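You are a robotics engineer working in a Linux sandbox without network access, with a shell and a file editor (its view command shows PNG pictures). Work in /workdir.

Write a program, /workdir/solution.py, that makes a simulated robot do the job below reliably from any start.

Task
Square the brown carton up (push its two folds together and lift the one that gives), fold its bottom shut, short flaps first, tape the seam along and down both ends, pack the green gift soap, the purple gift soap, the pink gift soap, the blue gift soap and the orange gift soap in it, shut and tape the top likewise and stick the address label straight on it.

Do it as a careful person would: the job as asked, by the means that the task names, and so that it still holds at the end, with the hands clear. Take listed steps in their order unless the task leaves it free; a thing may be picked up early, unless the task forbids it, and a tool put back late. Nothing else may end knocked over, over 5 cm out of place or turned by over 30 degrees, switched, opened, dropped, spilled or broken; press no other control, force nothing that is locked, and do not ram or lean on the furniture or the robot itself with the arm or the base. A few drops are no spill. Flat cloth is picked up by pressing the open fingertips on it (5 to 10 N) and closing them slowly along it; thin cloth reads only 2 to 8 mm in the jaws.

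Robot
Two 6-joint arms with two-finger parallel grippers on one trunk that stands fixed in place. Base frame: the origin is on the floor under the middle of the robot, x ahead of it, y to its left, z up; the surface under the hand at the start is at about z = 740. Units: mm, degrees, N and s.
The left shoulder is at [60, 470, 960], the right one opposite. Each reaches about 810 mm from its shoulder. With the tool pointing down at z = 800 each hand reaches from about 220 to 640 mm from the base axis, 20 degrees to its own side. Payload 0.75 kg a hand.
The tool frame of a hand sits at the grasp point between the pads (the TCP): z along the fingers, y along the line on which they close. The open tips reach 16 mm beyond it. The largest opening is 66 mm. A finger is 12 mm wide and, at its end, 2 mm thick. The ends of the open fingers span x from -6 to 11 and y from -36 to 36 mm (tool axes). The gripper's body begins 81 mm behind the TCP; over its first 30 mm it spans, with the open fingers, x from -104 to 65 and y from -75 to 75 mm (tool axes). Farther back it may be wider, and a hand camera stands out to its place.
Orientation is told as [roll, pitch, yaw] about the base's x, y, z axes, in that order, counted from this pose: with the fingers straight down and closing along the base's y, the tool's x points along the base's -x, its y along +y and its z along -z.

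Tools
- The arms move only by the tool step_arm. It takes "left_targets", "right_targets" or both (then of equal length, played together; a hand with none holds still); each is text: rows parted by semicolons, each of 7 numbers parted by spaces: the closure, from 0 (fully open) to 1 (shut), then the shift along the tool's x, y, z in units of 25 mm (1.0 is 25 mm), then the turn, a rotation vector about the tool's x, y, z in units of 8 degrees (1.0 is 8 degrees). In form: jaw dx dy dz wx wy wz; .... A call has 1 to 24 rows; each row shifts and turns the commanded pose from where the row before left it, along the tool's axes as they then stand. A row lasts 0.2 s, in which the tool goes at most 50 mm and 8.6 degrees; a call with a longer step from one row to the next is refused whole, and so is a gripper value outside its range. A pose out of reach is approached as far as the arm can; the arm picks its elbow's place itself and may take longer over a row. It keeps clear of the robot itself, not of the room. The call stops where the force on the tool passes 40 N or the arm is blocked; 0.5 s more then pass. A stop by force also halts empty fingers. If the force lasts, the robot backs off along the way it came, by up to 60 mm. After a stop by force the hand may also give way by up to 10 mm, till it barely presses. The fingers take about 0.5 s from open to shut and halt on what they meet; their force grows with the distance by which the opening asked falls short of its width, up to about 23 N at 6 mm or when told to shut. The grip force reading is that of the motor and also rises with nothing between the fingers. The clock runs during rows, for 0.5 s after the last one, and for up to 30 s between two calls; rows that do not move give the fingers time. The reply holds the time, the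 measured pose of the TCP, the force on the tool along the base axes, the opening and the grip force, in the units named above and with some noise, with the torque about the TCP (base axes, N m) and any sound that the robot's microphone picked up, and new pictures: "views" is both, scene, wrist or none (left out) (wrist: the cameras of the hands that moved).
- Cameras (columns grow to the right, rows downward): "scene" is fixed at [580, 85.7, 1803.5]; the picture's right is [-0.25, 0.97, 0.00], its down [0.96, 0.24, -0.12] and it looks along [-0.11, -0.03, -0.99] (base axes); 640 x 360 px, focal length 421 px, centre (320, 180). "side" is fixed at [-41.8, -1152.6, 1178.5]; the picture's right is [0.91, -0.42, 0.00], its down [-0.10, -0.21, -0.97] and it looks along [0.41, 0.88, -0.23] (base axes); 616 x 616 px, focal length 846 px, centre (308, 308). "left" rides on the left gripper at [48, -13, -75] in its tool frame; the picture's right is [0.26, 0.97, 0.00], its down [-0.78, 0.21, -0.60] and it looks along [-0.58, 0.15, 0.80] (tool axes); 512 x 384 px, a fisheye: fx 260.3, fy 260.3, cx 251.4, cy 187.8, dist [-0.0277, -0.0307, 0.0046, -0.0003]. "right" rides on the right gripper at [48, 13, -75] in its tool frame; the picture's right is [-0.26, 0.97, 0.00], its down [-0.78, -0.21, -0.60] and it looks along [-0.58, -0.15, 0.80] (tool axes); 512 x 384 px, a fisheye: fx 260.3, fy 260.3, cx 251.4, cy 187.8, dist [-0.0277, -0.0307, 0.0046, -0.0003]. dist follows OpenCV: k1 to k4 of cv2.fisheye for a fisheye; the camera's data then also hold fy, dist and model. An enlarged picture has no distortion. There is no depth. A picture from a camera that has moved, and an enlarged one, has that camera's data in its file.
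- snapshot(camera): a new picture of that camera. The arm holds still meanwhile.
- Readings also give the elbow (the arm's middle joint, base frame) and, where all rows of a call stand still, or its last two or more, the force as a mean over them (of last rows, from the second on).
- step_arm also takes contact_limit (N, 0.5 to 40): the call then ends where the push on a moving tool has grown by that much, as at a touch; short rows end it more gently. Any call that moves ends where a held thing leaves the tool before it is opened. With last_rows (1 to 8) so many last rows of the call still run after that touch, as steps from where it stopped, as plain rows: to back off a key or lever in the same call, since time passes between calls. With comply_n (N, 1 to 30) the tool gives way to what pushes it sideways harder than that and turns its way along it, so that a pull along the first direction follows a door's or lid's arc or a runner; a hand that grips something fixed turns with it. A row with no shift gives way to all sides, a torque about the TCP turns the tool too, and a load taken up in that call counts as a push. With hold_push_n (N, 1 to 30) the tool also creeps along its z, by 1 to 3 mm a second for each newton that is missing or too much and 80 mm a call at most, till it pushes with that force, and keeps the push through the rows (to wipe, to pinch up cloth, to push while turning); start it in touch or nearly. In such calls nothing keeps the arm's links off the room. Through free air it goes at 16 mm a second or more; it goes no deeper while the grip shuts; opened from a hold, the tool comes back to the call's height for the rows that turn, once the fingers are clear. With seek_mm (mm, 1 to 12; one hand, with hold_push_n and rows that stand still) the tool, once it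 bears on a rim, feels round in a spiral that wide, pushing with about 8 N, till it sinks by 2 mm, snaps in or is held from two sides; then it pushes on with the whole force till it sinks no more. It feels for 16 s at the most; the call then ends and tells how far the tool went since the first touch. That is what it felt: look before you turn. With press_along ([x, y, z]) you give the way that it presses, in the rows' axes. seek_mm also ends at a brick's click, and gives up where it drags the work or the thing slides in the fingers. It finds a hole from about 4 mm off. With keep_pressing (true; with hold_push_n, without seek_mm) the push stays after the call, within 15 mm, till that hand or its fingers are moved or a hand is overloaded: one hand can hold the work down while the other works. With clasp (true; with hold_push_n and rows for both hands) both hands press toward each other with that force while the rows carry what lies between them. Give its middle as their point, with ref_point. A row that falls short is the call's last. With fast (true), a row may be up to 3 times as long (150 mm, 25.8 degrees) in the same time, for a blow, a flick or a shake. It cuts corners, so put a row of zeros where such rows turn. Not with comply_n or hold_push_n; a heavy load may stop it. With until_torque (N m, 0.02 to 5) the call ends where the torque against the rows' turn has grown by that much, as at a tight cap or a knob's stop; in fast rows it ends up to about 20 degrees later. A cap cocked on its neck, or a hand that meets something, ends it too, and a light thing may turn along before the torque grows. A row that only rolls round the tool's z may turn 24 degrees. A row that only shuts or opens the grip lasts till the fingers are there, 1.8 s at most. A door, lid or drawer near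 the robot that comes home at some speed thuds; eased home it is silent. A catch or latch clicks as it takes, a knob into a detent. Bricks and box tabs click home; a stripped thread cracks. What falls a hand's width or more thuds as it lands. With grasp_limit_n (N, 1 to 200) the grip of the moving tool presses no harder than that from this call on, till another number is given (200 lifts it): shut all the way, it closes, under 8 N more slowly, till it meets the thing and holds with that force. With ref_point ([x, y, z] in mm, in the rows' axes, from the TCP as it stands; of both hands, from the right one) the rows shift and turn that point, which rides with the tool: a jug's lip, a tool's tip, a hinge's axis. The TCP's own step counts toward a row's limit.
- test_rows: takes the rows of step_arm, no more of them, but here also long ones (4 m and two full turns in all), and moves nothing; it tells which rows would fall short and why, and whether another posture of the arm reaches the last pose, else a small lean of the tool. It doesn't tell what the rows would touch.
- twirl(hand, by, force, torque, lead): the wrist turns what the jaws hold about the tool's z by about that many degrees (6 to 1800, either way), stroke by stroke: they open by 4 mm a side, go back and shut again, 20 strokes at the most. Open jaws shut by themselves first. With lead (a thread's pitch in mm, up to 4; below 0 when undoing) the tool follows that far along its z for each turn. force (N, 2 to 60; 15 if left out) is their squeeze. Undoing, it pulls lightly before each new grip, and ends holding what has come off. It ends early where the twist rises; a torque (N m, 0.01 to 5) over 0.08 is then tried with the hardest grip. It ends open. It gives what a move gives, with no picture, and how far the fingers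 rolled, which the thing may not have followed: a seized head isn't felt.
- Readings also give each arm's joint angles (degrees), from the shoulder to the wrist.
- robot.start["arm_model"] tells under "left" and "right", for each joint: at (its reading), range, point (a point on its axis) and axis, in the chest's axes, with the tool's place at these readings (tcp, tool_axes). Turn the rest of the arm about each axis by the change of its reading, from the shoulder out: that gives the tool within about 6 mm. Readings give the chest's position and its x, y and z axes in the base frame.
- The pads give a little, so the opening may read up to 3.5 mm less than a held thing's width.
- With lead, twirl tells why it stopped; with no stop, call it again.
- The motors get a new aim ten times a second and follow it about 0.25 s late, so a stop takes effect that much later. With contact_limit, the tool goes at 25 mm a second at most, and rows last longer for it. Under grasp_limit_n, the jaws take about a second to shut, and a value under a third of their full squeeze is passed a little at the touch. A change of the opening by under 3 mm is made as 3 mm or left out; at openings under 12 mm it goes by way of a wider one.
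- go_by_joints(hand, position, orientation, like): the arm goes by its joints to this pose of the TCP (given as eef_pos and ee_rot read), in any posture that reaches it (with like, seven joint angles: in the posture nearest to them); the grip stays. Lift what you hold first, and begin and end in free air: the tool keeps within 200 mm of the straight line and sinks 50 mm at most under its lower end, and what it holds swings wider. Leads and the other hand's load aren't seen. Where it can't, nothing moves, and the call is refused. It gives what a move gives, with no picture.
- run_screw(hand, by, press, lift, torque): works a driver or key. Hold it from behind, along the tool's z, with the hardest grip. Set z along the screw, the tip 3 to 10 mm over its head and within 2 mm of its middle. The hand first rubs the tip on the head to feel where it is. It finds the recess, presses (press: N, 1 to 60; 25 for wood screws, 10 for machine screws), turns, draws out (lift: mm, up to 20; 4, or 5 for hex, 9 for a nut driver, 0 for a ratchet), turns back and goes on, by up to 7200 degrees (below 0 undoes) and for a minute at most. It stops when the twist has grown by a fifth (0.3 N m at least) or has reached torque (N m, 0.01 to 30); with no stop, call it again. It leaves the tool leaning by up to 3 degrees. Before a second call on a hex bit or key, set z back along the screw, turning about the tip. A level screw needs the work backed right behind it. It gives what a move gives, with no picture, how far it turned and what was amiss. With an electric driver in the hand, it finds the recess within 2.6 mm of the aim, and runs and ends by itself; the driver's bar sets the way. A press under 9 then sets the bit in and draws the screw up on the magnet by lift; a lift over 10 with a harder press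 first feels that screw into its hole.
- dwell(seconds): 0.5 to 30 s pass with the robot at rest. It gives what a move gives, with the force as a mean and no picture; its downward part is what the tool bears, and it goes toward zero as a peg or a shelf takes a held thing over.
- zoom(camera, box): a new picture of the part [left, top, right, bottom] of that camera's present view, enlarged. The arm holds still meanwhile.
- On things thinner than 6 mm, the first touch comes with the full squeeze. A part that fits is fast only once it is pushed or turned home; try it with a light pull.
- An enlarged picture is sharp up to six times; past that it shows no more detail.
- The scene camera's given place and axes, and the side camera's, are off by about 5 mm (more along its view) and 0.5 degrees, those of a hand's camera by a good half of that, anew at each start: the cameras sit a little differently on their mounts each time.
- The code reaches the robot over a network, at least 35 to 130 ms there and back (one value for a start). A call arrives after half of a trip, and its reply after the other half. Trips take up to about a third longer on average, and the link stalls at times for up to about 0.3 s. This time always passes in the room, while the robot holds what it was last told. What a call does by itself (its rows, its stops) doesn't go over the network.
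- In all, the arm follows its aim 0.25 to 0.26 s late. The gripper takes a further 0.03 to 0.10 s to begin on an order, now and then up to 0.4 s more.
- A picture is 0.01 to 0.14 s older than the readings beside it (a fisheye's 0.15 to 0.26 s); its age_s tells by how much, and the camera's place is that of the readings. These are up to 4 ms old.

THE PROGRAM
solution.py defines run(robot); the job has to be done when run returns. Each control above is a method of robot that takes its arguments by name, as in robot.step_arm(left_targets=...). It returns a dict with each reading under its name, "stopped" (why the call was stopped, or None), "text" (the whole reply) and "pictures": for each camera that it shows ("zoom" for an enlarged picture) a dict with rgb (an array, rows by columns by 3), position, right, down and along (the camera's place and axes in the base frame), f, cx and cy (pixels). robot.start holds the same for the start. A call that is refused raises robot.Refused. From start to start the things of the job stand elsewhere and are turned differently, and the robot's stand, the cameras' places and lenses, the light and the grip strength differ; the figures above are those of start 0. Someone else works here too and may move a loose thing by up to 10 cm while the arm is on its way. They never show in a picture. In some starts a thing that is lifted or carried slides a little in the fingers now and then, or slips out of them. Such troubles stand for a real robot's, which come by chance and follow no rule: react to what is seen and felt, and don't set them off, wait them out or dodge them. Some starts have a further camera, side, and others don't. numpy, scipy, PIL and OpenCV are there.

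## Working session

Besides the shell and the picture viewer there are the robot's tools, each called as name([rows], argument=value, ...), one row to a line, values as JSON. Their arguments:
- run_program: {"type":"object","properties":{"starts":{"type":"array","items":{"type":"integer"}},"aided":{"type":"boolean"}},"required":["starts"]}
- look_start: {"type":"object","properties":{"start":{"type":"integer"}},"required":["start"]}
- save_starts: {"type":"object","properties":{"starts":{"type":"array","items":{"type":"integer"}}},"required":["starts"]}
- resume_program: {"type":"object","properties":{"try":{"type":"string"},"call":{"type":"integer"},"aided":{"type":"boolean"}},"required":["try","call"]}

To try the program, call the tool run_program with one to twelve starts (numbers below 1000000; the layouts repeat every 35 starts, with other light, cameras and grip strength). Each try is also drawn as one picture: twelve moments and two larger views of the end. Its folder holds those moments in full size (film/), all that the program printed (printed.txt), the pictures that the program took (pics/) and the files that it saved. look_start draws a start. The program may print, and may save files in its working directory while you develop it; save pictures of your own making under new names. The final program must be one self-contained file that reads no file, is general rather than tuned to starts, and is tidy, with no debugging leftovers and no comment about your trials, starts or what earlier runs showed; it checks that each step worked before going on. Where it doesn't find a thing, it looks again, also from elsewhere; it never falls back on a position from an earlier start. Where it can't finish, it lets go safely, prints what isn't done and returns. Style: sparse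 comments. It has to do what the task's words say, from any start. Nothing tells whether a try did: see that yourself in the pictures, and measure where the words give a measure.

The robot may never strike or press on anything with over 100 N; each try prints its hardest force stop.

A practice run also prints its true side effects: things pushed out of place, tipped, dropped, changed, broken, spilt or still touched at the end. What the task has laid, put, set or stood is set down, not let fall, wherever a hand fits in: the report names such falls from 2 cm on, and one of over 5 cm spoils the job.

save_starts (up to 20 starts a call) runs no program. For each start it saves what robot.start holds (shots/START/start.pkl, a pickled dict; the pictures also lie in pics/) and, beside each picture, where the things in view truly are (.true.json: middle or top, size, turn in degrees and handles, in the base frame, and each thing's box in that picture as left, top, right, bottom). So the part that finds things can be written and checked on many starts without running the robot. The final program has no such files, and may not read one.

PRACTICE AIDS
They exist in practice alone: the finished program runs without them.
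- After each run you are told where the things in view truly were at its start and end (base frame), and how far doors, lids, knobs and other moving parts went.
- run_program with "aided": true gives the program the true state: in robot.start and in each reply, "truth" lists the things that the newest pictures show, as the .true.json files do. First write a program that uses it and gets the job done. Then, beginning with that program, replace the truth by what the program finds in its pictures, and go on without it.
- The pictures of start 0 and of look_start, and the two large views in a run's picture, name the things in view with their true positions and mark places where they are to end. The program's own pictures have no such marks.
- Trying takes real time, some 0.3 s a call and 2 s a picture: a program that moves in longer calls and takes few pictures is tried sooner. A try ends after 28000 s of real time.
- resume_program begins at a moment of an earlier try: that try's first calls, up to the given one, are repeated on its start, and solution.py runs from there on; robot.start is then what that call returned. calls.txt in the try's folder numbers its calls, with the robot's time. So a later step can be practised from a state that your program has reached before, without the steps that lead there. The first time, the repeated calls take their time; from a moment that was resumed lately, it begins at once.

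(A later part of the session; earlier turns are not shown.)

```bash
cd /workdir && wc -l f/*.py && cat f/a_geo.py f/b_arm.py
```

```text
  141 f/a_geo.py
  415 f/b_arm.py
  153 f/c_pic.py
  156 f/d_fit.py
  107 f/e_see.py
  177 f/f_gun.py
  398 f/g_job.py
  315 f/h_job.py
   14 f/i_run.py
 1876 total
"""Square up a flat carton, shut and tape its bottom, pack five soaps, shut and tape its top, label it.

Units are mm, degrees, N and s. Places are those that the scene camera sees; each arm is tied to them
by showing that camera its fingertips.
"""
from contextlib import suppress
from itertools import product, zip_longest
from typing import NamedTuple

import cv2
import numpy as np
from scipy.optimize import least_squares, linear_sum_assignment
from scipy.spatial.transform import Rotation


class Trouble(Exception):
    """A step did not go as planned."""


# ---------------------------------------------------------------------------------------- geometry

def vec(*values):
    return np.array(values, float)


ZERO, UP = vec(0, 0, 0), vec(0, 0, 1)
TABLE = 740
FINGERS_DOWN = np.diag([-1.0, 1.0, -1.0])
norm = np.linalg.norm


def sin(angle):
    return np.sin(np.radians(angle))


def cos(angle):
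    return np.cos(np.radians(angle))


def tan(angle):
    return np.tan(np.radians(angle))


def atan(y, x):
    return np.degrees(np.arctan2(y, x))


def acos(value):
    return np.degrees(np.arccos(np.clip(value, -1, 1)))


def wrap(angle, period=360):
    return (angle + period / 2) % period - period / 2


def unit(vector):
    return vector / norm(vector)


def bearing(vector):
    return atan(vector[1], vector[0])


def heading(angle):
    return vec(cos(angle), sin(angle), 0)


def level(point, z):
    return vec(point[0], point[1], z)


def rot_y(angle):
    c, s = cos(angle), sin(angle)
    return np.array([[c, 0, s], [0, 1, 0], [-s, 0, c]])


def rot_z(angle):
    c, s = cos(angle), sin(angle)
    return np.array([[c, -s, 0], [s, c, 0], [0, 0, 1]])


def turn(axis, angle=1):
    return Rotation.from_rotvec(np.radians(axis * angle)).as_matrix()


def turn_between(first, second):
    return np.degrees(Rotation.from_matrix(first.T @ second).as_rotvec())


def aim(azimuth, dip, roll=0):
    """Tool axes with the fingers pointing toward `azimuth` and `dip` degrees below level."""
    return rot_z(azimuth) @ rot_y(90 + dip) @ rot_z(roll)


def frame(fingers, closing):
    z = unit(fingers)
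    y = unit(closing - z * (closing @ z))
    return np.column_stack([np.cross(y, z), y, z])


class Thing(NamedTuple):
    """Something that lies level, and the bearing of its length."""
    middle: np.ndarray
    angle: float

    def at(self, along, across, up=0):
        return self.middle + rot_z(self.angle) @ vec(along, across, up)

    def carrying(self, pose, goal):
        """Where a pose gets to that rides along as the thing is moved to `goal`."""
        twist = rot_z(wrap(goal.angle - self.angle, 180))
        return pose._replace(at=goal.middle + twist @ (pose.at - self.middle), rot=twist @ pose.rot)

    def ahead(self, points):
        return (points - self.middle) @ heading(self.angle)


class To(NamedTuple):
    """A waypoint of a hand's working point; what is None stays as it is."""
    at: np.ndarray = None
    rot: np.ndarray = None
    jaw: float = None
    push: np.ndarray = None

    def by(self, shift):
        return self._replace(at=self.at + shift)

    def pushing(self, force):
        return self._replace(push=force)

    def shut(self, jaw=1):
        return self._replace(jaw=jaw)

    def then(self, way):
        return To(*(old if new is None else new for old, new in zip(self, way)))

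    def toward(self, end, part):
        return To(self.at + (end.at - self.at) * part, self.rot @ turn(turn_between(self.rot, end.rot), part),
                  end.jaw, self.push + (end.push - self.push) * part)


# -------------------------------------------------------------------------------------------- arms

JOINT_RANGE = np.array([[-175, 175], [-104, 70], [2, 178], [-175, 175], [-105, 126], [-175, 175]], float)
STIFFNESS = vec(77, 477, 409, 18, 67, 19)           # N m / rad
SAG = vec(0, .11, .1, .6, .35, 0)                   # degrees / N m
STICTION = vec(.13, .29, .2, .18, .24, .13)         # degrees
STICTION_LOADED = vec(0, .055, .045, 0, 0, 0)       # degrees / N m
UPPER_ARM, FOREARM, HAND = vec(60, 0, 300), 300, 199.7
REACH = 558                                         # shoulder to wrist; farther out the joints bind
TIP = vec(0, 0, 16)
HAND_OUTLINE = np.array([(x, side * y, z) for side in (-1, 1) for x, y, z in (
    (0, 36, 16), (25, 75, -73), (-25, 75, -73), (25, 75, -98), (-25, 75, -98), (65, 25, -70),
    (-110, 25, -96), (-110, 25, -138), (-45, 35, -200), *((36, 35, -back) for back in range(125, 201, 15)))], float)
CLUTTER_TOP = 850


class Row(NamedTuple):
    """Joint angles that are wanted, and those that must be ordered to get them from soft joints."""
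    wanted: np.ndarray
    ordered: np.ndarray
    jaw: float
    push: np.ndarray
    slack: np.ndarray


def margin(q):
    return np.minimum(q - JOINT_RANGE[:, 0], JOINT_RANGE[:, 1] - q).min()


class Arm:
    def __init__(self, rig, name):
        self.rig, self.name = rig, name
        self.side = 1 if name == "right" else -1
        self.shoulder = vec(60, -470 * self.side, 960)
        self.zero = np.zeros(6)     # how far the joints truly stand from their readings
        self.bias = np.zeros(6)
        self.busy = False
        self.empty()
        self.read(rig.robot.start)
        self.rest(0)

    def empty(self):
        self.tip, self.load, self.held = TIP, 0, np.zeros((0, 3))

    def pose(self, q):
        tcp, rot, _ = self.forward(q)
        return To(tcp + rot @ self.tip, rot, self.row.jaw, self.row.push)

    @property
    def at(self):
        return self.pose(self.q).at

    @property
    def rot(self):
        return self.pose(self.q).rot

    @property
    def goal(self):
        return self.pose(self.row.wanted)

    @property
    def lag(self):
        return self.goal.at - self.at

    def read(self, reply):
        rot = Rotation.from_euler("xyz", reply[self.name + "_ee_rot"], True).as_matrix() @ FINGERS_DOWN
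        self.gap, self.force = reply[self.name + "_finger_gap"], reply[self.name + "_force"]
        self.q = np.delete(vec(*reply[self.name + "_joint angles"]), 2)
        for q in self.inverse(To(reply[self.name + "_eef_pos"] + rot @ self.tip, rot)):
            finer = wrap(q + self.zero)
            if abs(finer[4]) > 8 and np.abs(finer - self.q).max() < 5:
                self.q = finer

    def rest(self, jaw):
        self.row, self.synced = Row(self.q, self.q, jaw, ZERO, np.zeros(6)), False

    def forward(self, q):
        """The TCP, the tool's axes, and a point and an axis for each joint."""
        s, q = self.side, q + self.zero
        waist = rot_z(s * q[0])
        forearm = waist @ rot_y(q[1] + q[2])
        rolled = forearm @ rot_z(s * q[3])
        rot = rolled @ rot_y(q[4]) @ rot_z(s * q[5])
        shoulder = self.shoulder
        elbow = shoulder + waist @ rot_y(q[1]) @ UPPER_ARM
        wrist = elbow + FOREARM * forearm[:, 2]
        points = np.array([shoulder, shoulder, elbow, wrist, wrist, wrist])
        axes = np.array([s * UP, waist[:, 1], waist[:, 1], s * forearm[:, 2], rolled[:, 1], s * rot[:, 2]])
        return wrist + HAND * rot[:, 2], rot, (points, axes)

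    def wrist(self, pose):
        return pose.at - pose.rot @ (self.tip + HAND * UP) - self.shoulder

    def eased(self, pose):
        """The pose, with the hand leant back about its working point as far as the arm's reach asks."""
        wrist, point = self.wrist(pose), pose.at - self.shoulder
        if norm(wrist) <= REACH:
            return pose
        hand, distance = norm(point - wrist), norm(point)
        lean = (acos(unit(point - wrist) @ unit(point))
                - acos((hand ** 2 + distance ** 2 - REACH ** 2) / (2 * hand * distance)))
        return pose._replace(rot=turn(unit(np.cross(wrist, point)), -min(lean, 35)) @ pose.rot)

    def inverse(self, pose):
        """The joint angles for a pose, with the wrist bent either way."""
        wrist, upper, crank = self.wrist(pose), norm(UPPER_ARM), atan(UPPER_ARM[0], UPPER_ARM[2])
        span = norm(wrist)
        if span > upper + FOREARM - 1:
            return []
        waist = bearing(wrist)
        lean = acos(wrist[2] / span) - acos((upper ** 2 + span ** 2 - FOREARM ** 2) / (2 * upper * span))
        bend = acos((span ** 2 - upper ** 2 - FOREARM ** 2) / (2 * upper * FOREARM))
        w = (rot_z(waist) @ rot_y(lean + bend)).T @ pose.rot
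        return [wrap(vec(self.side * waist, lean - crank, bend + crank, self.side * atan(s * w[1, 2], s * w[0, 2]),
                         s * acos(w[2, 2]), self.side * atan(s * w[2, 1], -s * w[2, 0])) - self.zero) for s in (1, -1)]

    def track(self, poses, q):
        """Joint angles along poses, going on from q without regard to the joints' ranges."""
        path = []
        for pose in poses:
            steps = [wrap(other - q) for other in self.inverse(self.eased(pose))]
            if not steps:
                raise Trouble(f"the {self.name} hand cannot reach {pose.at.round()}")
            q = q + min(steps, key=lambda step: np.abs(step).max())
            path.append(q)

    def postures(self, poses):
        """For each way to bend the wrist: its least margin along poses, and its angles at the first."""
        poses = [pose.pushing(ZERO) for pose in poses]
        fine = poses[:1] + [a.toward(b, t) for a, b in zip(poses, poses[1:]) for t in (.25, .5, .75, 1)]
        if any(not self.inverse(self.eased(pose)) for pose in fine):
            return []
        paths = [self.track(fine, q) for q in self.inverse(self.eased(poses[0]))]
        return [(min(min(margin(q), 2 * abs(q[4])) for q in path), path[0]) for path in paths]

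    def jacobian(self, q):
        tcp, rot, (points, axes) = self.forward(q)
        return np.cross(axes, tcp + rot @ self.tip - points).T / 1000

    def gravity(self, q):
        tcp, rot, (points, axes) = self.forward(q)
        shoulder, elbow, wrist = points[1:4]
        masses = ((1, .8, shoulder + .8 * (elbow - shoulder)), (2, 1.1, (elbow + wrist) / 2),
                  (5, 1.1, wrist + 90 * rot[:, 2]), (5, self.load, tcp + 60 * rot[:, 2]))
        return sum(9.81e-3 * kg * np.cross(centre - points, axes)[:, 2] * (np.arange(6) <= last)
                   for last, kg, centre in masses)

    def rows(self, steps):
        """Turn (angles, jaw, push) steps into rows that make up for sag, friction and the push."""
        last, rows = self.row, []
        for q, jaw, push in steps:
            if margin(q) < -8 or np.abs(q - last.wanted).max() > 60:
                raise Trouble(f"the {self.name} wrist cannot turn that way")
            q = np.clip(q, *JOINT_RANGE.T)
            slack, weight = np.clip(last.slack + (q - last.wanted) / .04, -1, 1), self.gravity(q)
            ordered = (q + self.bias - SAG * weight + (STICTION + STICTION_LOADED * np.abs(weight)) * slack
                       + np.degrees(self.jacobian(q).T @ push / STIFFNESS))
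            count = self.count(last.ordered, ordered, 48, 8.4)
            rows += [Row(q, part, jaw, push, slack) for part in np.linspace(last.ordered, ordered, count + 1)[1:]]
            last = rows[-1]
        return rows

    def count(self, first, last, shift, angle):
        """How many rows a move by the joints needs to keep each within a shift and a turn."""
        parts = 1 + int(np.abs(last - first).max() / 10)
        poses = [self.forward(q - self.zero) for q in np.linspace(first, last, parts + 1)]
        return 1 + int(parts * max(max(norm(b[0] - a[0]) / shift, norm(turn_between(a[1], b[1])) / angle)
                                   for a, b in zip(poses, poses[1:])))

    def spell(self, rows):
        poses = [self.forward(row.ordered - self.zero) for row in [self.row] + rows]
        return ";".join(" ".join(f"{value:.5f}" for value in (
            row.jaw, *a[1].T @ (b[0] - a[0]) / 25, *turn_between(a[1], b[1]) / 8))
            for row, a, b in zip(rows, poses, poses[1:]))

    def sweep(self, postures, speed):
        steps, last = [], self.row.wanted
        for q in postures:
            count = max(self.count(last, q, speed * .2, 7.8), int(np.abs(q - last).max() / 14) + 1)
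            steps += [(part, self.row.jaw, ZERO) for part in np.linspace(last, q, count + 1)[1:]]
            last = q
        return steps

    def jump(self, wanted, ordered):
        tcp, rot, _ = self.forward(ordered - self.zero)
        self.rig.call("go_by_joints", hand=self.name, position=tcp.tolist(),
                      orientation=Rotation.from_matrix(rot @ FINGERS_DOWN).as_euler("xyz", True).tolist(),
                      like=np.insert(ordered, 2, 0).tolist())
        self.row, self.synced = self.row._replace(wanted=wanted, ordered=ordered), True

    def sync(self):
        """After a stop the robot's aim is only roughly known, and rows count from it."""
        if not self.synced:
            self.jump(self.row.wanted, self.row.ordered)

    def outline(self, q):
        tcp, rot, _ = self.forward(q)
        return tcp + np.vstack([HAND_OUTLINE, self.held]) @ rot.T

    def first_allowed(self, poses):
        """The first of some near poses that the robot does not find too close to its own deck."""
        for pose in map(self.goal.then, poses):
            row = self.rows([(self.track([pose], self.row.wanted)[0], pose.jaw, pose.push)])[-1]
            if "fall short" not in self.rig.call("test_rows", **{self.name + "_targets": self.spell([row])})["text"]:
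                break
        return pose

    def is_free(self, q):
        points = self.outline(q)
        other = self.rig.left if self is self.rig.right else self.rig.right
        elbow, wrist = other.forward(other.q)[2][0][2:4]
        links = np.vstack([np.linspace(elbow, wrist, 5), other.outline(other.q)])
        return (points[:, 2] > self.rig.floor(points)).all() and norm(points[:, None] - links, axis=2).min() > 55

    def route(self, goal):
        """Postures that lead to `goal`, raised at the shoulder just enough to pass over everything."""
        for lifts in sorted(product(range(0, 73, 8), repeat=2), key=lambda pair: sum(pair) + max(pair) / 2):
            vias = [np.maximum(q - vec(0, lift, 0, 0, 0, 0), np.minimum(q, JOINT_RANGE[:, 0] + 25))
                    for q, lift in zip((self.row.wanted, goal), lifts)]
            if all(map(self.is_free, vias)) and all(map(self.is_free, np.linspace(*vias, 30))):
                return vias + [goal]
        raise Trouble(f"the {self.name} arm has no free way")

    def glide(self, postures, speed=220):
        """Go through postures by the joints. Rows cannot pass a straight wrist, so that is jumped over."""
        self.bias, pending, last = np.zeros(6), [], self.row.wanted
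        self.sync()
        for q in postures:
            if last[4] * q[4] < 0:
                before, after = (last + (q - last) * np.clip((abs(last[4]) + d) / abs(q - last)[4], 0, 1)
                                 for d in (-14, 14))
                self.rig.play({self: self.sweep(pending + [before], speed)})
                self.jump(after, after)
                pending = []
            pending.append(q)
            last = q
        self.rig.play({self: self.sweep(pending, speed)})

    def posture(self, *poses):
        """The joint angles for the first pose that serve the later ones best."""
        choices = [(least, q) for least, q in self.postures(poses) if least > 0]
        if not choices:
            raise Trouble(f"the {self.name} hand cannot reach {poses[0].at.round()} and on")
        return max(choices, key=lambda c: min(c[0], 25) - np.abs(c[1] - self.q).max() / 50 + 4 * (c[1][4] > 0))[1]

    def travel(self, *poses):
        if poses[0].jaw is not None:
            self.row = self.row._replace(jaw=poses[0].jaw)
        self.glide(self.route(self.posture(*poses)))

    def approach(self, start, *later, back=UP * 70):
        self.travel(start.by(back), start, *later)
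        self.go(start)

    def move(self, *way, **options):
        self.rig.move({self: way}, **options)

    def shift(self, *shifts, **options):
        start = self.goal.at
        self.move(*(To(start + total, push=ZERO) for total in np.cumsum(shifts, axis=0)), **options)

    def go(self, *way, **options):
        self.move(*way, **options)
        self.rig.trim(self)

    def grip(self, jaw, rows=3, **options):
        self.rig.play({self: [(self.row.wanted, jaw, self.row.push)] * rows}, **options)

    def lower(self, goal):
        """Go down in short moves, so that what is in the way is noticed before it is pressed hard."""
        start = self.goal
        for part in np.linspace(0, 1, int(norm(goal.at - start.at) / 8) + 2)[1:]:
            height = self.at[2]
            self.move(start.toward(start.then(goal), part), speed=25)
            if self.lag[2] < -4.5 and height - self.at[2] < 3:
                raise Trouble(f"something is in the {self.name} hand's way")

    def feel(self, reach, step=1.5):
        """Creep down until more than the joints' friction holds the hand back; give the height at which it rests."""
        start, forces = self.goal.at, []
        for depth in np.arange(step, reach + 2 * step, step):
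            self.move(To(start - UP * depth), speed=20)
            if len(forces) > 2 and self.force[2] > 1.2 * np.median(forces) + 4:
                return self.at[2]
            forces.append(self.force[2])
        raise Trouble(f"the {self.name} hand felt nothing")

    def press(self, force):
        """Bear on what the hand touches, with every joint's friction taken up the way that it pushes."""
        self.row = self.row._replace(wanted=self.q, slack=np.clip(self.jacobian(self.q).T @ force / .3, -1, 1))
        self.move(To(push=force), To())

    def hold_down(self, pose, force):
        self.move(pose.pushing(-force / 3 * UP), speed=30)
        self.move(To(level(pose.at, max(pose.at[2], self.at[2] - 2)), push=-force * UP), To())

    def relax(self):
        self.row = self.row._replace(slack=-self.row.slack)
        self.move(To(push=ZERO), To())

    def let_go(self):
        """Set down what is still held, except the sticky label, and draw back."""
        with suppress(Trouble):
            if self.row.push.any():
                self.relax()
            if self.load:
                self.grip(1)
            if self.load and self.gap > 1:
                self.feel(self.at[2] - TABLE, 4)
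        self.tip, self.load, self.busy = TIP, 0, False
        with suppress(Trouble):
            if self.gap > 1 and not len(self.held):
                self.grip(max(.75 - self.gap / 66, 0), grasp_limit_n=200)
            if self.at[2] < 1000:
                self.shift(-40 * self.rot[:, 2], UP * 80)


class Rig:
    """Both arms, and the room that they have to keep clear of."""

    def __init__(self, robot):
        self.robot, self.sounds = robot, []
        self.left, self.right = self.arms = Arm(self, "left"), Arm(self, "right")
        self.card, self.carton = Thing(vec(540, 0, TABLE), 0), None

    def floor(self, points):
        """How high a travelling hand must stay over these places."""
        floor = np.clip(TABLE + 1.6 * (self.card.ahead(points) + 40), CLUTTER_TOP, 1040)
        if self.carton is not None:
            floor = np.maximum(floor, self.carton.roof(points))
        return floor

    def call(self, tool, **options):
        try:
            reply = getattr(self.robot, tool)(**options)
        except self.robot.Refused as refusal:
            raise Trouble(f"{tool} was refused: {refusal}") from None
        for line in reply["text"].splitlines():
            if line.startswith("heard:"):
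                self.sounds += line[6:].replace(",", " ").split()
        for arm in self.arms if "left_eef_pos" in reply else ():
            arm.read(reply)
            if reply["stopped"]:
                arm.rest(arm.row.jaw)
            if arm.name + " hand out of reach" in reply["text"]:
                arm.synced = False
        if reply["stopped"]:
            raise Trouble(reply["stopped"])
        return reply

    def play(self, paths, **options):
        paths = {arm: arm.rows(steps) for arm, steps in paths.items()}
        count = max(map(len, paths.values()))
        for first in range(0, count, 24):
            targets = {}
            for arm, rows in paths.items():
                rows = (rows + rows[-1:] * count)[first:min(first + 24, count)]
                targets[arm.name + "_targets"], arm.row = arm.spell(rows), rows[-1]
            self.call("step_arm", views="none", **targets, **options)

    def move(self, ways, speed=100, spin=38, **options):
        """Take the hands through their waypoints on straight lines, in step with each other."""
        now, poses = {arm: arm.goal for arm in ways}, {arm: [] for arm in ways}
        for stage in zip_longest(*ways.values(), fillvalue=To()):
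            legs = {arm: (now[arm], now[arm].then(way)) for arm, way in zip(ways, stage)}
            count = int(np.ceil(max(max(5 * norm(b.at - a.at) / speed, 5 * norm(turn_between(a.rot, b.rot)) / spin,
                                        norm(b.push - a.push) / 3, 1) for a, b in legs.values())))
            for arm, (start, end) in legs.items():
                poses[arm] += [start.toward(end, (i + 1) / count) for i in range(count)]
                now[arm] = end
        self.play({arm: [(q, pose.jaw, pose.push) for q, pose in zip(arm.track(path, arm.row.wanted), path)]
                   for arm, path in poses.items()}, **options)

    def trim(self, *arms):
        """Work off what is left of the hands' lag in free air."""
        for _ in range(2):
            arms = [arm for arm in arms if norm(arm.lag) > 1]
            for arm in arms:
                error, slack = arm.row.wanted - arm.q, arm.row.slack
                off = np.abs(error) > .05
                arm.bias = np.clip(arm.bias + .7 * error * off * (np.abs(slack) > .99), -.35, .35)
                arm.row = arm.row._replace(slack=np.where(off, np.sign(error), slack))
            if arms:
                self.move({arm: [To()] * 2 for arm in arms})

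    def follow(self, ways, tolerance=5, tries=3, most=12):
        """Like move, against a resistance: the push grows with the lag, up to `most` each way."""
        for stage in zip(*ways.values()):
            for _ in range(tries):
                steps = {}
                for arm, way in zip(ways, stage):
                    jacobian = arm.jacobian(arm.q)
                    give, axes = np.linalg.eigh(1000 * (jacobian / STIFFNESS) @ jacobian.T)
                    push = axes.T @ arm.row.push + .7 * np.minimum(1 / give, 1.2) * (axes.T @ arm.lag)
                    steps[arm] = [way.pushing(axes @ np.clip(push, -most, most))]
                self.move(steps, speed=60)
                if all(norm(arm.lag) < tolerance for arm in ways):
                    break

    def wait(self, seconds):
        self.call("dwell", seconds=seconds)

    def tuck(self, *arms):
        """Fold arms away, out of the scene camera's sight and each other's way."""
        routes = {}
        for arm in arms or [arm for arm in self.arms if not arm.busy]:
            goal = np.r_[-50, -45, 122, arm.row.wanted[3:]]
            if np.abs(goal - arm.row.wanted).max() > 1:
                arm.sync()
                arm.bias, routes[arm] = np.zeros(6), arm.sweep(arm.route(goal), speed=235)
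        if routes:
            self.play(routes)
```

```bash
cd /workdir && cat f/g_job.py
```

```text
# ----------------------------------------------------------------------------------------- the job

TRIES = 4


class Job:
    def __init__(self, robot):
        self.rig = Rig(robot)
        self.eye = Eye(self.rig)
        self.left, self.right = self.rig.arms
        self.carton = self.ledge = self.pinch = None
        self.inside_without = {}

    def steps(self):
        return [("find the things", self.survey), ("square the carton", self.square),
                ("stand it bottom up", self.stand_up), ("fold the bottom's short flaps", self.fold_short_flaps),
                ("fold the bottom's long flaps", self.fold_long_flaps), ("tape the bottom", self.tape),
                ("turn the carton over", self.turn_over), ("move it to the soaps", lambda: self.drag(self.packing_place, 90)),
                ("spread its flaps", self.break_in),
                *((f"pack the {colour} soap", lambda colour=colour: self.pack(colour)) for colour in WRAPPERS),
                ("move it back", lambda: self.drag(self.taping_place, self.taping_angle)), ("fold the top", self.fold_top),
                ("tape the top", self.tape), ("stick the label on", self.stick_label)]

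    def attempt(self, step):
        """After trouble: let go, see how the carton has been left, and try again."""
        for failures in range(TRIES):
            try:
                if failures and self.carton:
                    self.look(*self.possible_states(), corner=12, flaps=28)
                return step()
            except Trouble:
                for arm in self.rig.arms:
                    arm.let_go()
                if failures == TRIES - 1:
                    raise

    def possible_states(self):
        box = self.carton
        if box.stance == LYING:
            return [box, *(Carton(LYING, box.top, box.angle, corner) for corner in (2, 25, 50, 75, 95)),
                    Carton(ON_FLAPS, self.taping_place, self.taping_angle)]
        rolled = [Carton(stance, self.turning_place, 90) for stance in (ON_END, STANDING) if stance != box.stance]
        return [box, *rolled, *(box.folded(short, short, left, right) for short, left, right in (
            (0, 0, 0), (50, 0, -25), (90, 0, 0), (85, 50, -25), (85, 52, 52), (90, 90, 90)))]

    def look(self, *expected, **freedom):
        """Find the carton in one of the expected states; `freedom` tells how far its folds may differ."""
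        def fits(edges):
            for guess in expected:
                for start, shift, swing in ((guess, 20, 10), (guess.fitted(edges, 130, 35)[0], 8, 4)):
                    carton, score = start.fitted(edges, shift, swing, **freedom)
                    yield score * np.interp(norm(carton.top - guess.top), (15, 45), (1, .82)), carton

        def finder(picture):
            score, carton = max(fits(Edges(picture, expected[0].middle)), key=lambda fit: fit[0])
            return carton if score > .28 else None

        expected = expected or [self.carton]
        self.rig.carton = expected[0]
        self.rig.tuck()
        self.carton = self.rig.carton = self.eye.find("the carton", finder, expected[0].middle, 480)
        return self.carton

    def survey(self):
        for arm in self.rig.arms:
            drawn_in = arm.q + vec(0, -12, 12, 0, 0, 0)
            arm.jump(drawn_in, drawn_in)
        self.rig.tuck()
        self.eye.survey()
        self.label = self.find_label(vec(390, -420, LABEL_TOP), 200)
        self.soaps = self.find_soaps()
        self.right_bound = self.label.at(80, 198)[1]
        self.left_bound = self.soap_corners()[:, 1].min()
        self.look(Carton(LYING, (420, (self.right_bound + self.left_bound) / 2 + 60), 0, 2))
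        self.edge, self.rig.card = find_bounds(self.eye.overview(), self.carton)
        self.gun_home = self.find_gun()
        ahead, beside_gun = max(self.edge + 102, 385), self.right_bound + 215
        before_card = np.clip(self.rig.card.middle[0] - 220, max(self.edge + 102, 366), ahead)
        self.taping_place = vec(before_card, max(self.right_bound + 137, -105), TABLE)
        self.taping_angle = bearing(self.taping_place - self.right.shoulder)
        self.turning_place = vec(ahead, max(beside_gun, min(35, self.left_bound - 205)), TABLE)
        self.packing_place = vec(ahead, min(max(beside_gun, 35), self.left_bound - 98), TABLE)

    def soap_corners(self):
        return np.array([soap.at(a, b) for soap in self.soaps.values() for a in (-39, 39) for b in (-25, 25)])

    def find_label(self, near, span, angle=0):
        return self.eye.find("the label", lambda picture: find_label(picture, near, span, angle), near, 2 * span + 120)

    def find_gun(self):
        near = self.label.at(50, 120, -40)
        return self.eye.find("the tape gun", lambda picture: find_gun(picture, near), near, 380)

    def find_soaps(self):
        """All the soaps, by the colours of their wrappers."""
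        def finder(picture):
            soaps = find_soaps(picture, near, 310)
            return len(soaps) == len(WRAPPERS) and (soaps, picture)

        near = vec(490, 350, SOAP_TOP)
        soaps, picture = self.eye.find("one of the soaps", finder, near, 620)
        likenesses = np.array([likeness(picture, soap) for soap in soaps])
        if likenesses.max(axis=1).min() < .1:
            picture = self.eye.from_hand(np.mean([soap.middle for soap in soaps], axis=0))
            likenesses += [likeness(picture, soap) for soap in soaps]
        _, order = linear_sum_assignment(-likenesses.T)
        return {colour: soaps[index] for colour, index in zip(WRAPPERS, order)}

    # ------------------------------------------------------------------------------------ squaring

    def square(self):
        if self.carton.corner > 72:
            return
        for _ in range(3):
            flat, goal = self.carton, self.squaring_place()
            if flat.corner > 20 or max(norm(flat.at(u, 0, 0) - goal.at(u, 0, 0)) for u in (-260, 110)) < 7:
                break
            self.slide(flat, goal)
            self.look(goal)
        self.pin()
        flat = self.look()
        self.lift_fold(flat)
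        if self.look(Carton(LYING, flat.top, flat.angle, 88), flat, corner=20).corner < 72:
            raise Trouble("the carton is not square")

    def squaring_place(self):
        """As clear as may be of the card, the robot's deck, the tape board and the soaps."""
        def crowding(flat):
            along, across = ((soaps - flat.top) @ axis for axis in (flat.u, flat.n))
            beyond = card.ahead(flat.corners).max()
            gaps = (-.3 * (beyond + 3), -2 * (beyond - 4),
                    flat.at(-22, -121, 0)[0] - max(330, self.edge + 16),
                    flat.at(-271, -91, 0)[1] - self.right_bound - 24,
                    along[np.abs(across) < 150].min(initial=160) / 2 - 80)
            return -np.minimum(gaps, 0).sum()

        card, soaps = self.rig.card, self.soap_corners()
        return min((Carton(LYING, (x, self.right_bound + y), angle, 2) for angle in (0, card.angle / 2, card.angle)
                    for x in np.arange(max(470, self.edge + 140), 415, -2) for y in (300, 295, 305, 310)), key=crowding)

    def slide(self, flat, goal):
        """Move the flat carton with a fingertip of each hand pressed on it."""
        def pose(arm, part):
            along = 85 if arm is self.left else -225
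            at = flat.at(along, across, 12) * (1 - part) + goal.at(along, across, 12) * part
            return To(at, aim(bearing(at - arm.shoulder), 77), 1)

        across, parts = np.clip(390 - flat.top[0], -35, 35), np.linspace(0, 1, 6)
        for arm in self.rig.arms:
            arm.approach(pose(arm, 0).by(UP * 12), pose(arm, 1), back=UP * 100)
        self.rig.move({arm: [pose(arm, 0).pushing(-6 * UP)] for arm in self.rig.arms}, speed=20)
        self.rig.move({arm: [pose(arm, part) for part in parts[1:]] for arm in self.rig.arms}, speed=40)
        for _ in range(2):
            self.rig.move({arm: [To(arm.goal.at + level(pose(arm, 1).at - arm.at, 0)), To()] for arm in self.rig.arms})
        self.rig.move({arm: [To(arm.at + UP * 8, push=ZERO), To(arm.at + UP * 110)] for arm in self.rig.arms}, speed=70)

    def pin(self):
        """Hold the lowest wall down by the narrow ledge of its flap that the flap above leaves bare."""
        flat, arm, ledge = self.carton, self.left, self.ledge
        force = 2 * flat.n - 13 * UP
        azimuth = flat.angle + np.interp(flat.at(-22, -121, 0)[0], (308, 330), (24, 0))

        def pose(across, z, push=ZERO):
            """As flat as the deck allows, or the rising flaps would meet the hand."""
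            return arm.first_allowed(To(level(flat.at(-22, across, 0), z), aim(azimuth, dip, 90), 1, push)
                                     for dip in (41, 42.5, 44, 45, 46, 47, 48, 50, 54))

        arm.travel(*(To(flat.at(-22, across, up), aim(azimuth, 46, 90), 1) for across, up in ((-115, 150), (-125, 0))))
        if ledge is None:
            arm.go(pose(-100, TABLE + 23))
            ledge = arm.feel(22) - 8
            arm.shift(UP * 12, speed=40)
        arm.go(pose(-126, ledge + 18), speed=60)
        arm.go(pose(-125, ledge + 3), speed=20)
        pressing = pose(-116, ledge, force).pushing(ZERO)
        arm.move(pose(-120, ledge + 3), pressing.by(UP * 3), pressing.by(3 * flat.n - 1.5 * UP), speed=15, spin=10)
        arm.press(force)
        if not -2.4 < arm.at[2] - ledge < 3:
            raise Trouble("the finger missed the ledge")
        arm.busy, self.ledge = True, ledge

    def lift_fold(self, flat):
        """Hook a finger under the far fold and take it over, well past upright, as it springs back."""
        arm, other = self.right, self.left
        arm.tip = vec(0, -33, 16)

        def pose(along, up, dip=60):
            return To(flat.at(along, -91, up), frame(aim(flat.angle + 88, dip)[:, 2], UP), 0)

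        def over(angle):
            radius, dip = np.interp(angle, (85, 120), (146, 130)), np.interp(angle, (90, 135), (60, 46))
            return pose(-110 - radius * cos(angle), 2 + radius * sin(angle), dip)

        arm.approach(pose(-271, 18), over(90), over(140), back=UP * 120)
        for along in (-271, -279, -264):
            arm.go(pose(along, 18), speed=30)
            height = arm.feel(26) - TABLE + 1.5
            if height < 9:
                break
            arm.move(pose(along, 22), speed=30)
        else:
            raise Trouble("there is no bare table beside the carton")
        arm.go(pose(along, height + 4), pose(along, height), speed=15)
        arm.move(pose(-255, height), To(push=3 * flat.u), speed=15)
        pinning, pinned, angles = other.force[2], other.at[2], np.linspace(12, 138, 10)
        for angle in angles:
            arm.move(over(angle - 7), over(angle), speed=40)
            if other.force[2] < pinning - 10 or abs(other.at[2] - pinned) > 2.6:
                arm.move(*(over(back).pushing(ZERO) for back in angles[angles <= angle][::-1]))
                raise Trouble("the carton is caught or has slipped from under the finger")
        self.rig.wait(12)
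        arm.move(*(over(angle).pushing(ZERO) for angle in np.arange(128, 75, -10)), speed=70)
        arm.shift(UP * 70 - flat.u * 20)
        other.shift(UP * 25 - flat.n * 4, UP * 80 - flat.n * 30)
        arm.empty()
        other.busy = False

    def stand_up(self):
        """Take the lying carton by its upper flap and stand it at the taping place, bottom up."""
        tube, arm = self.carton, self.left
        if tube.stance != LYING:
            return
        goal = Carton(ON_FLAPS, self.taping_place, self.taping_angle)
        arm.tip = ZERO
        grip = To(level(tube.middle, TABLE + 152) + tube.u * 55 - tube.n * 98, aim(tube.angle - 22, 0, 90), 0)
        carried = [tube.tumbled(tube.middle + (goal.top - tube.middle) * t ** 2,
                                rot_z((goal.angle - tube.angle) * t ** 2) @ turn(tube.u, 90 * t), 24)(grip).shut()
                   for t in np.linspace(0, 1, 13)]
        back = -grip.rot[:, 2]
        arm.approach(grip.by(back * 50 + UP * 26), grip, *carried, back=UP * 60)
        arm.go(grip.by(back * 28 + UP * 22), grip.by(back * 12 + UP * 4), grip, speed=50)
        arm.grip(1, rows=5)
        if not 1 < arm.gap < 8:
            raise Trouble("the flap is not in the jaws")
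        arm.load = .09
        arm.go(*carried)
        arm.move(carried[-1].by(-UP * 24), speed=20)
        arm.empty()
        arm.grip(.4)
        arm.shift(UP * 75)
        self.look(goal, corner=12, flaps=6)

    # ------------------------------------------------------------------------- folding the bottom

    def fold_short_flaps(self):
        """Both at once, so that the light carton stays put, and far past level, as they spring back."""
        box = self.carton
        across = max(20, (norm((box.top - self.right.shoulder)[:2]) - 500) / 3)

        def pose(arm, angle, off=3):
            inward, length = arm.side * box.u, np.interp(angle, (40, 100, 150), (52, 44, 40))
            at = box.at(-arm.side * 111, across, -6) + flap_point(inward, angle, length, off)
            if arm is self.right:
                slant = tan(15) * box.n + tan(np.interp(angle, (0, 80, 150), (3, 8, 0))) * inward
            else:
                slant = tan(10) * box.n + tan(np.interp(angle, (0, 90, 150), (25, 20, 2))) * inward
            return To(at, frame(slant - UP, box.u), 1)

        angles = np.linspace(0, 150, 11)
        for arm in self.rig.arms:
            arm.approach(pose(arm, 0, 30), pose(arm, 60), pose(arm, 150), back=UP * 55 - box.u * arm.side * 20)
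        self.rig.follow({arm: [pose(arm, angle) for angle in angles] for arm in self.rig.arms})
        self.rig.wait(6)
        self.rig.move({arm: [pose(arm, angle).pushing(ZERO) for angle in (140, 120, 100, 80, 60)]
                       + [pose(arm, 60).by(UP * 80 - box.u * arm.side * 15)] for arm in self.rig.arms})
        if self.look(box.folded(90, 90, 0, 0), corner=6, flaps=(40, 40, 8, 8)).flaps[:2].min() < 50:
            raise Trouble("a short flap stands up")

    def on_long_flap(self, arm, angle, along=20, off=3):
        box, length = self.carton, np.interp(angle, (30, 85), (58, 48))
        at = box.at(along, -arm.side * SHORT, -2) + flap_point(arm.side * box.n, angle, length, off)
        return To(at, aim(box.angle + (30 if arm is self.right else 225), 38), 1)

    def fold_long_flaps(self):
        box, pose = self.carton, self.on_long_flap
        for arm in self.rig.arms:
            arm.approach(pose(arm, 0, off=25), pose(arm, 85), back=UP * 70 - arm.side * (box.n + box.u) * 20)
        self.rig.follow({arm: [pose(arm, angle) for angle in np.linspace(-5, 85, 9)[1:]] for arm in self.rig.arms})
        self.leave_long_flaps()

    def leave_long_flaps(self):
        """After a while, so that they take a set."""
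        box, pose = self.carton, self.on_long_flap
        self.rig.wait(5)
        self.rig.move({arm: [pose(arm, angle).pushing(ZERO) for angle in (80, 60, 40)]
                       + [pose(arm, 40).by(UP * 55 - arm.side * (box.n + box.u) * 25)] for arm in self.rig.arms})
        outcomes = [box.folded(85, 85, *long) for long in ((52, 52), (52, -12), (-12, 52))]
        if self.look(*outcomes, flaps=(0, 0, 25, 25)).flaps[2:].min() < 35:
            raise Trouble("a long flap stands up")

    def brace(self):
        """Where the left hand holds the shut carton, beside the seam."""
        return To(self.carton.at(10, 58, 0), aim(self.carton.angle + 215, 48), 1)

    # -------------------------------------------------------------------------------------- taping

    def tape(self):
        """What one strip has left bare gets another strip over it."""
        ends = set()
        for _ in range(3):
            lying = self.find_gun()
            self.hold_shut()
            gun = self.take_gun(lying)
            try:
                self.run_tape(gun, ends)
            finally:
                self.put_gun(gun)
            box = self.look(self.carton.folded(90, 90, 90, 90))
            if len(ends) == 2 and taped_part(self.eye.close_up(box.top, 300), box) > .93:
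                return
        raise Trouble("the tape does not cover the seam and its ends")

    def hold_shut(self):
        box, arm = self.carton, self.left

        def pose(up):
            return To(box.at(92, 0, up), aim(box.angle - 90, 48), 0)

        arm.approach(pose(70), pose(0), back=UP * 20)
        self.rig.follow({arm: [pose(up) for up in (45, 30, 15, 5)]}, tries=2)
        arm.hold_down(pose(0), 18)
        arm.busy = True
        if arm.at[2] > box.top[2] + 14:
            raise Trouble("the flaps do not go down")

    def take_gun(self, gun):
        """A light grip lets the gun's head sink until its handle bears on the hand; then the grip tightens."""
        arm = self.right
        arm.tip = ZERO
        off_feeder = np.clip(112 - (gun.at(44, 0) - self.label.at(44, 0))[1], 6, 16)
        grip = To(gun.at(44, 0, -7), turn(heading(gun.angle), -off_feeder) @ aim(gun.angle, 72, 180), .4)
        arm.approach(grip.by(UP * 70), grip, back=UP * 70)
        seen = refined(self.eye.glance(arm), gun, HANDLE, 12, 3)
        if not seen:
            raise Trouble("the gun's handle is not under the hand")
        grip, gun = gun.carrying(grip, seen), seen
        arm.go(grip.by(UP * 43), speed=50)
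        arm.lower(grip)
        self.rig.trim(arm)
        arm.grip(1, rows=8, grasp_limit_n=12)
        if not 15 < arm.gap < 34:
            raise Trouble("the gun's handle is not in the jaws")
        arm.load = .4
        arm.move(*(To(gun.at(226 - 182 * cos(angle), 0, 182 * sin(angle) - 7)) for angle in (12, 24, 36)), speed=60)
        arm.shift(UP * 15, speed=60)
        arm.grip(1, rows=5, grasp_limit_n=200)
        arm.shift(UP * 80)
        if not 15 < arm.gap < 27:
            raise Trouble("the gun slipped")
        arm.busy = True
        return Gun(arm, self.eye, self.carton)

    def run_tape(self, gun, ends):
        """Up one end, along the seam and down the other end; `ends` gathers those that have taken the tape."""
        box, other, brace = self.carton, self.left, self.brace()
        gun.bring()
        laid, cuts = gun.stroke(FIRST_END, -46, -2, 0 if FIRST_END in ends else 2), gun.cuts
        gun.over_first_edge()
        if not gun.stroke(SEAM, -97, 30, 4):
            raise Trouble("the tape does not stick to the flaps")
        if laid and gun.cuts == cuts:
            ends.add(FIRST_END)
        other.move(To(push=ZERO), To(box.at(105, 20, 45)), To(jaw=1))
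        other.glide([other.posture(brace.by(box.u * 40 + box.n * 12 + UP * 45), brace)])
        other.go(brace.by(UP * 20))
        other.hold_down(brace, 19)
        cuts, laid = gun.cuts, gun.stroke(SEAM, 30, 102, 2)
        gun.over_last_edge()
        whole = laid and gun.cuts == cuts
        if gun.stroke(LAST_END, -12, -60, 0 if LAST_END in ends else 2) and whole:
            ends.add(LAST_END)
        gun.cut()

    def put_gun(self, gun):
        arm, other, home = self.right, self.left, self.gun_home

        def pose(angle):
            return To(home.at(220 - 180 * cos(angle), 12, 182 * sin(angle) - 8), aim(home.angle, 72, 180))

        if arm.gap < 15:
            raise Trouble("the gun slipped")
        other.shift(UP * 40, UP * 60)
        other.busy = False
        self.rig.tuck(other)
        gun.leave()
        arm.tip = ZERO
        gun.carry(pose(0).by(UP * 220), pose(0))
        arm.go(pose(31).by(UP * 25))
        arm.move(pose(31), pose(27), speed=30)
        arm.grip(1, grasp_limit_n=9)
        arm.load = .2
        arm.move(*map(pose, (21, 14, 7, 0)), speed=30)
        arm.load = 0
        arm.grip(.45, rows=4, grasp_limit_n=200)
        arm.shift(UP * 30 - arm.rot[:, 2] * 60, UP * 80)
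        arm.empty()
        arm.busy = False
```

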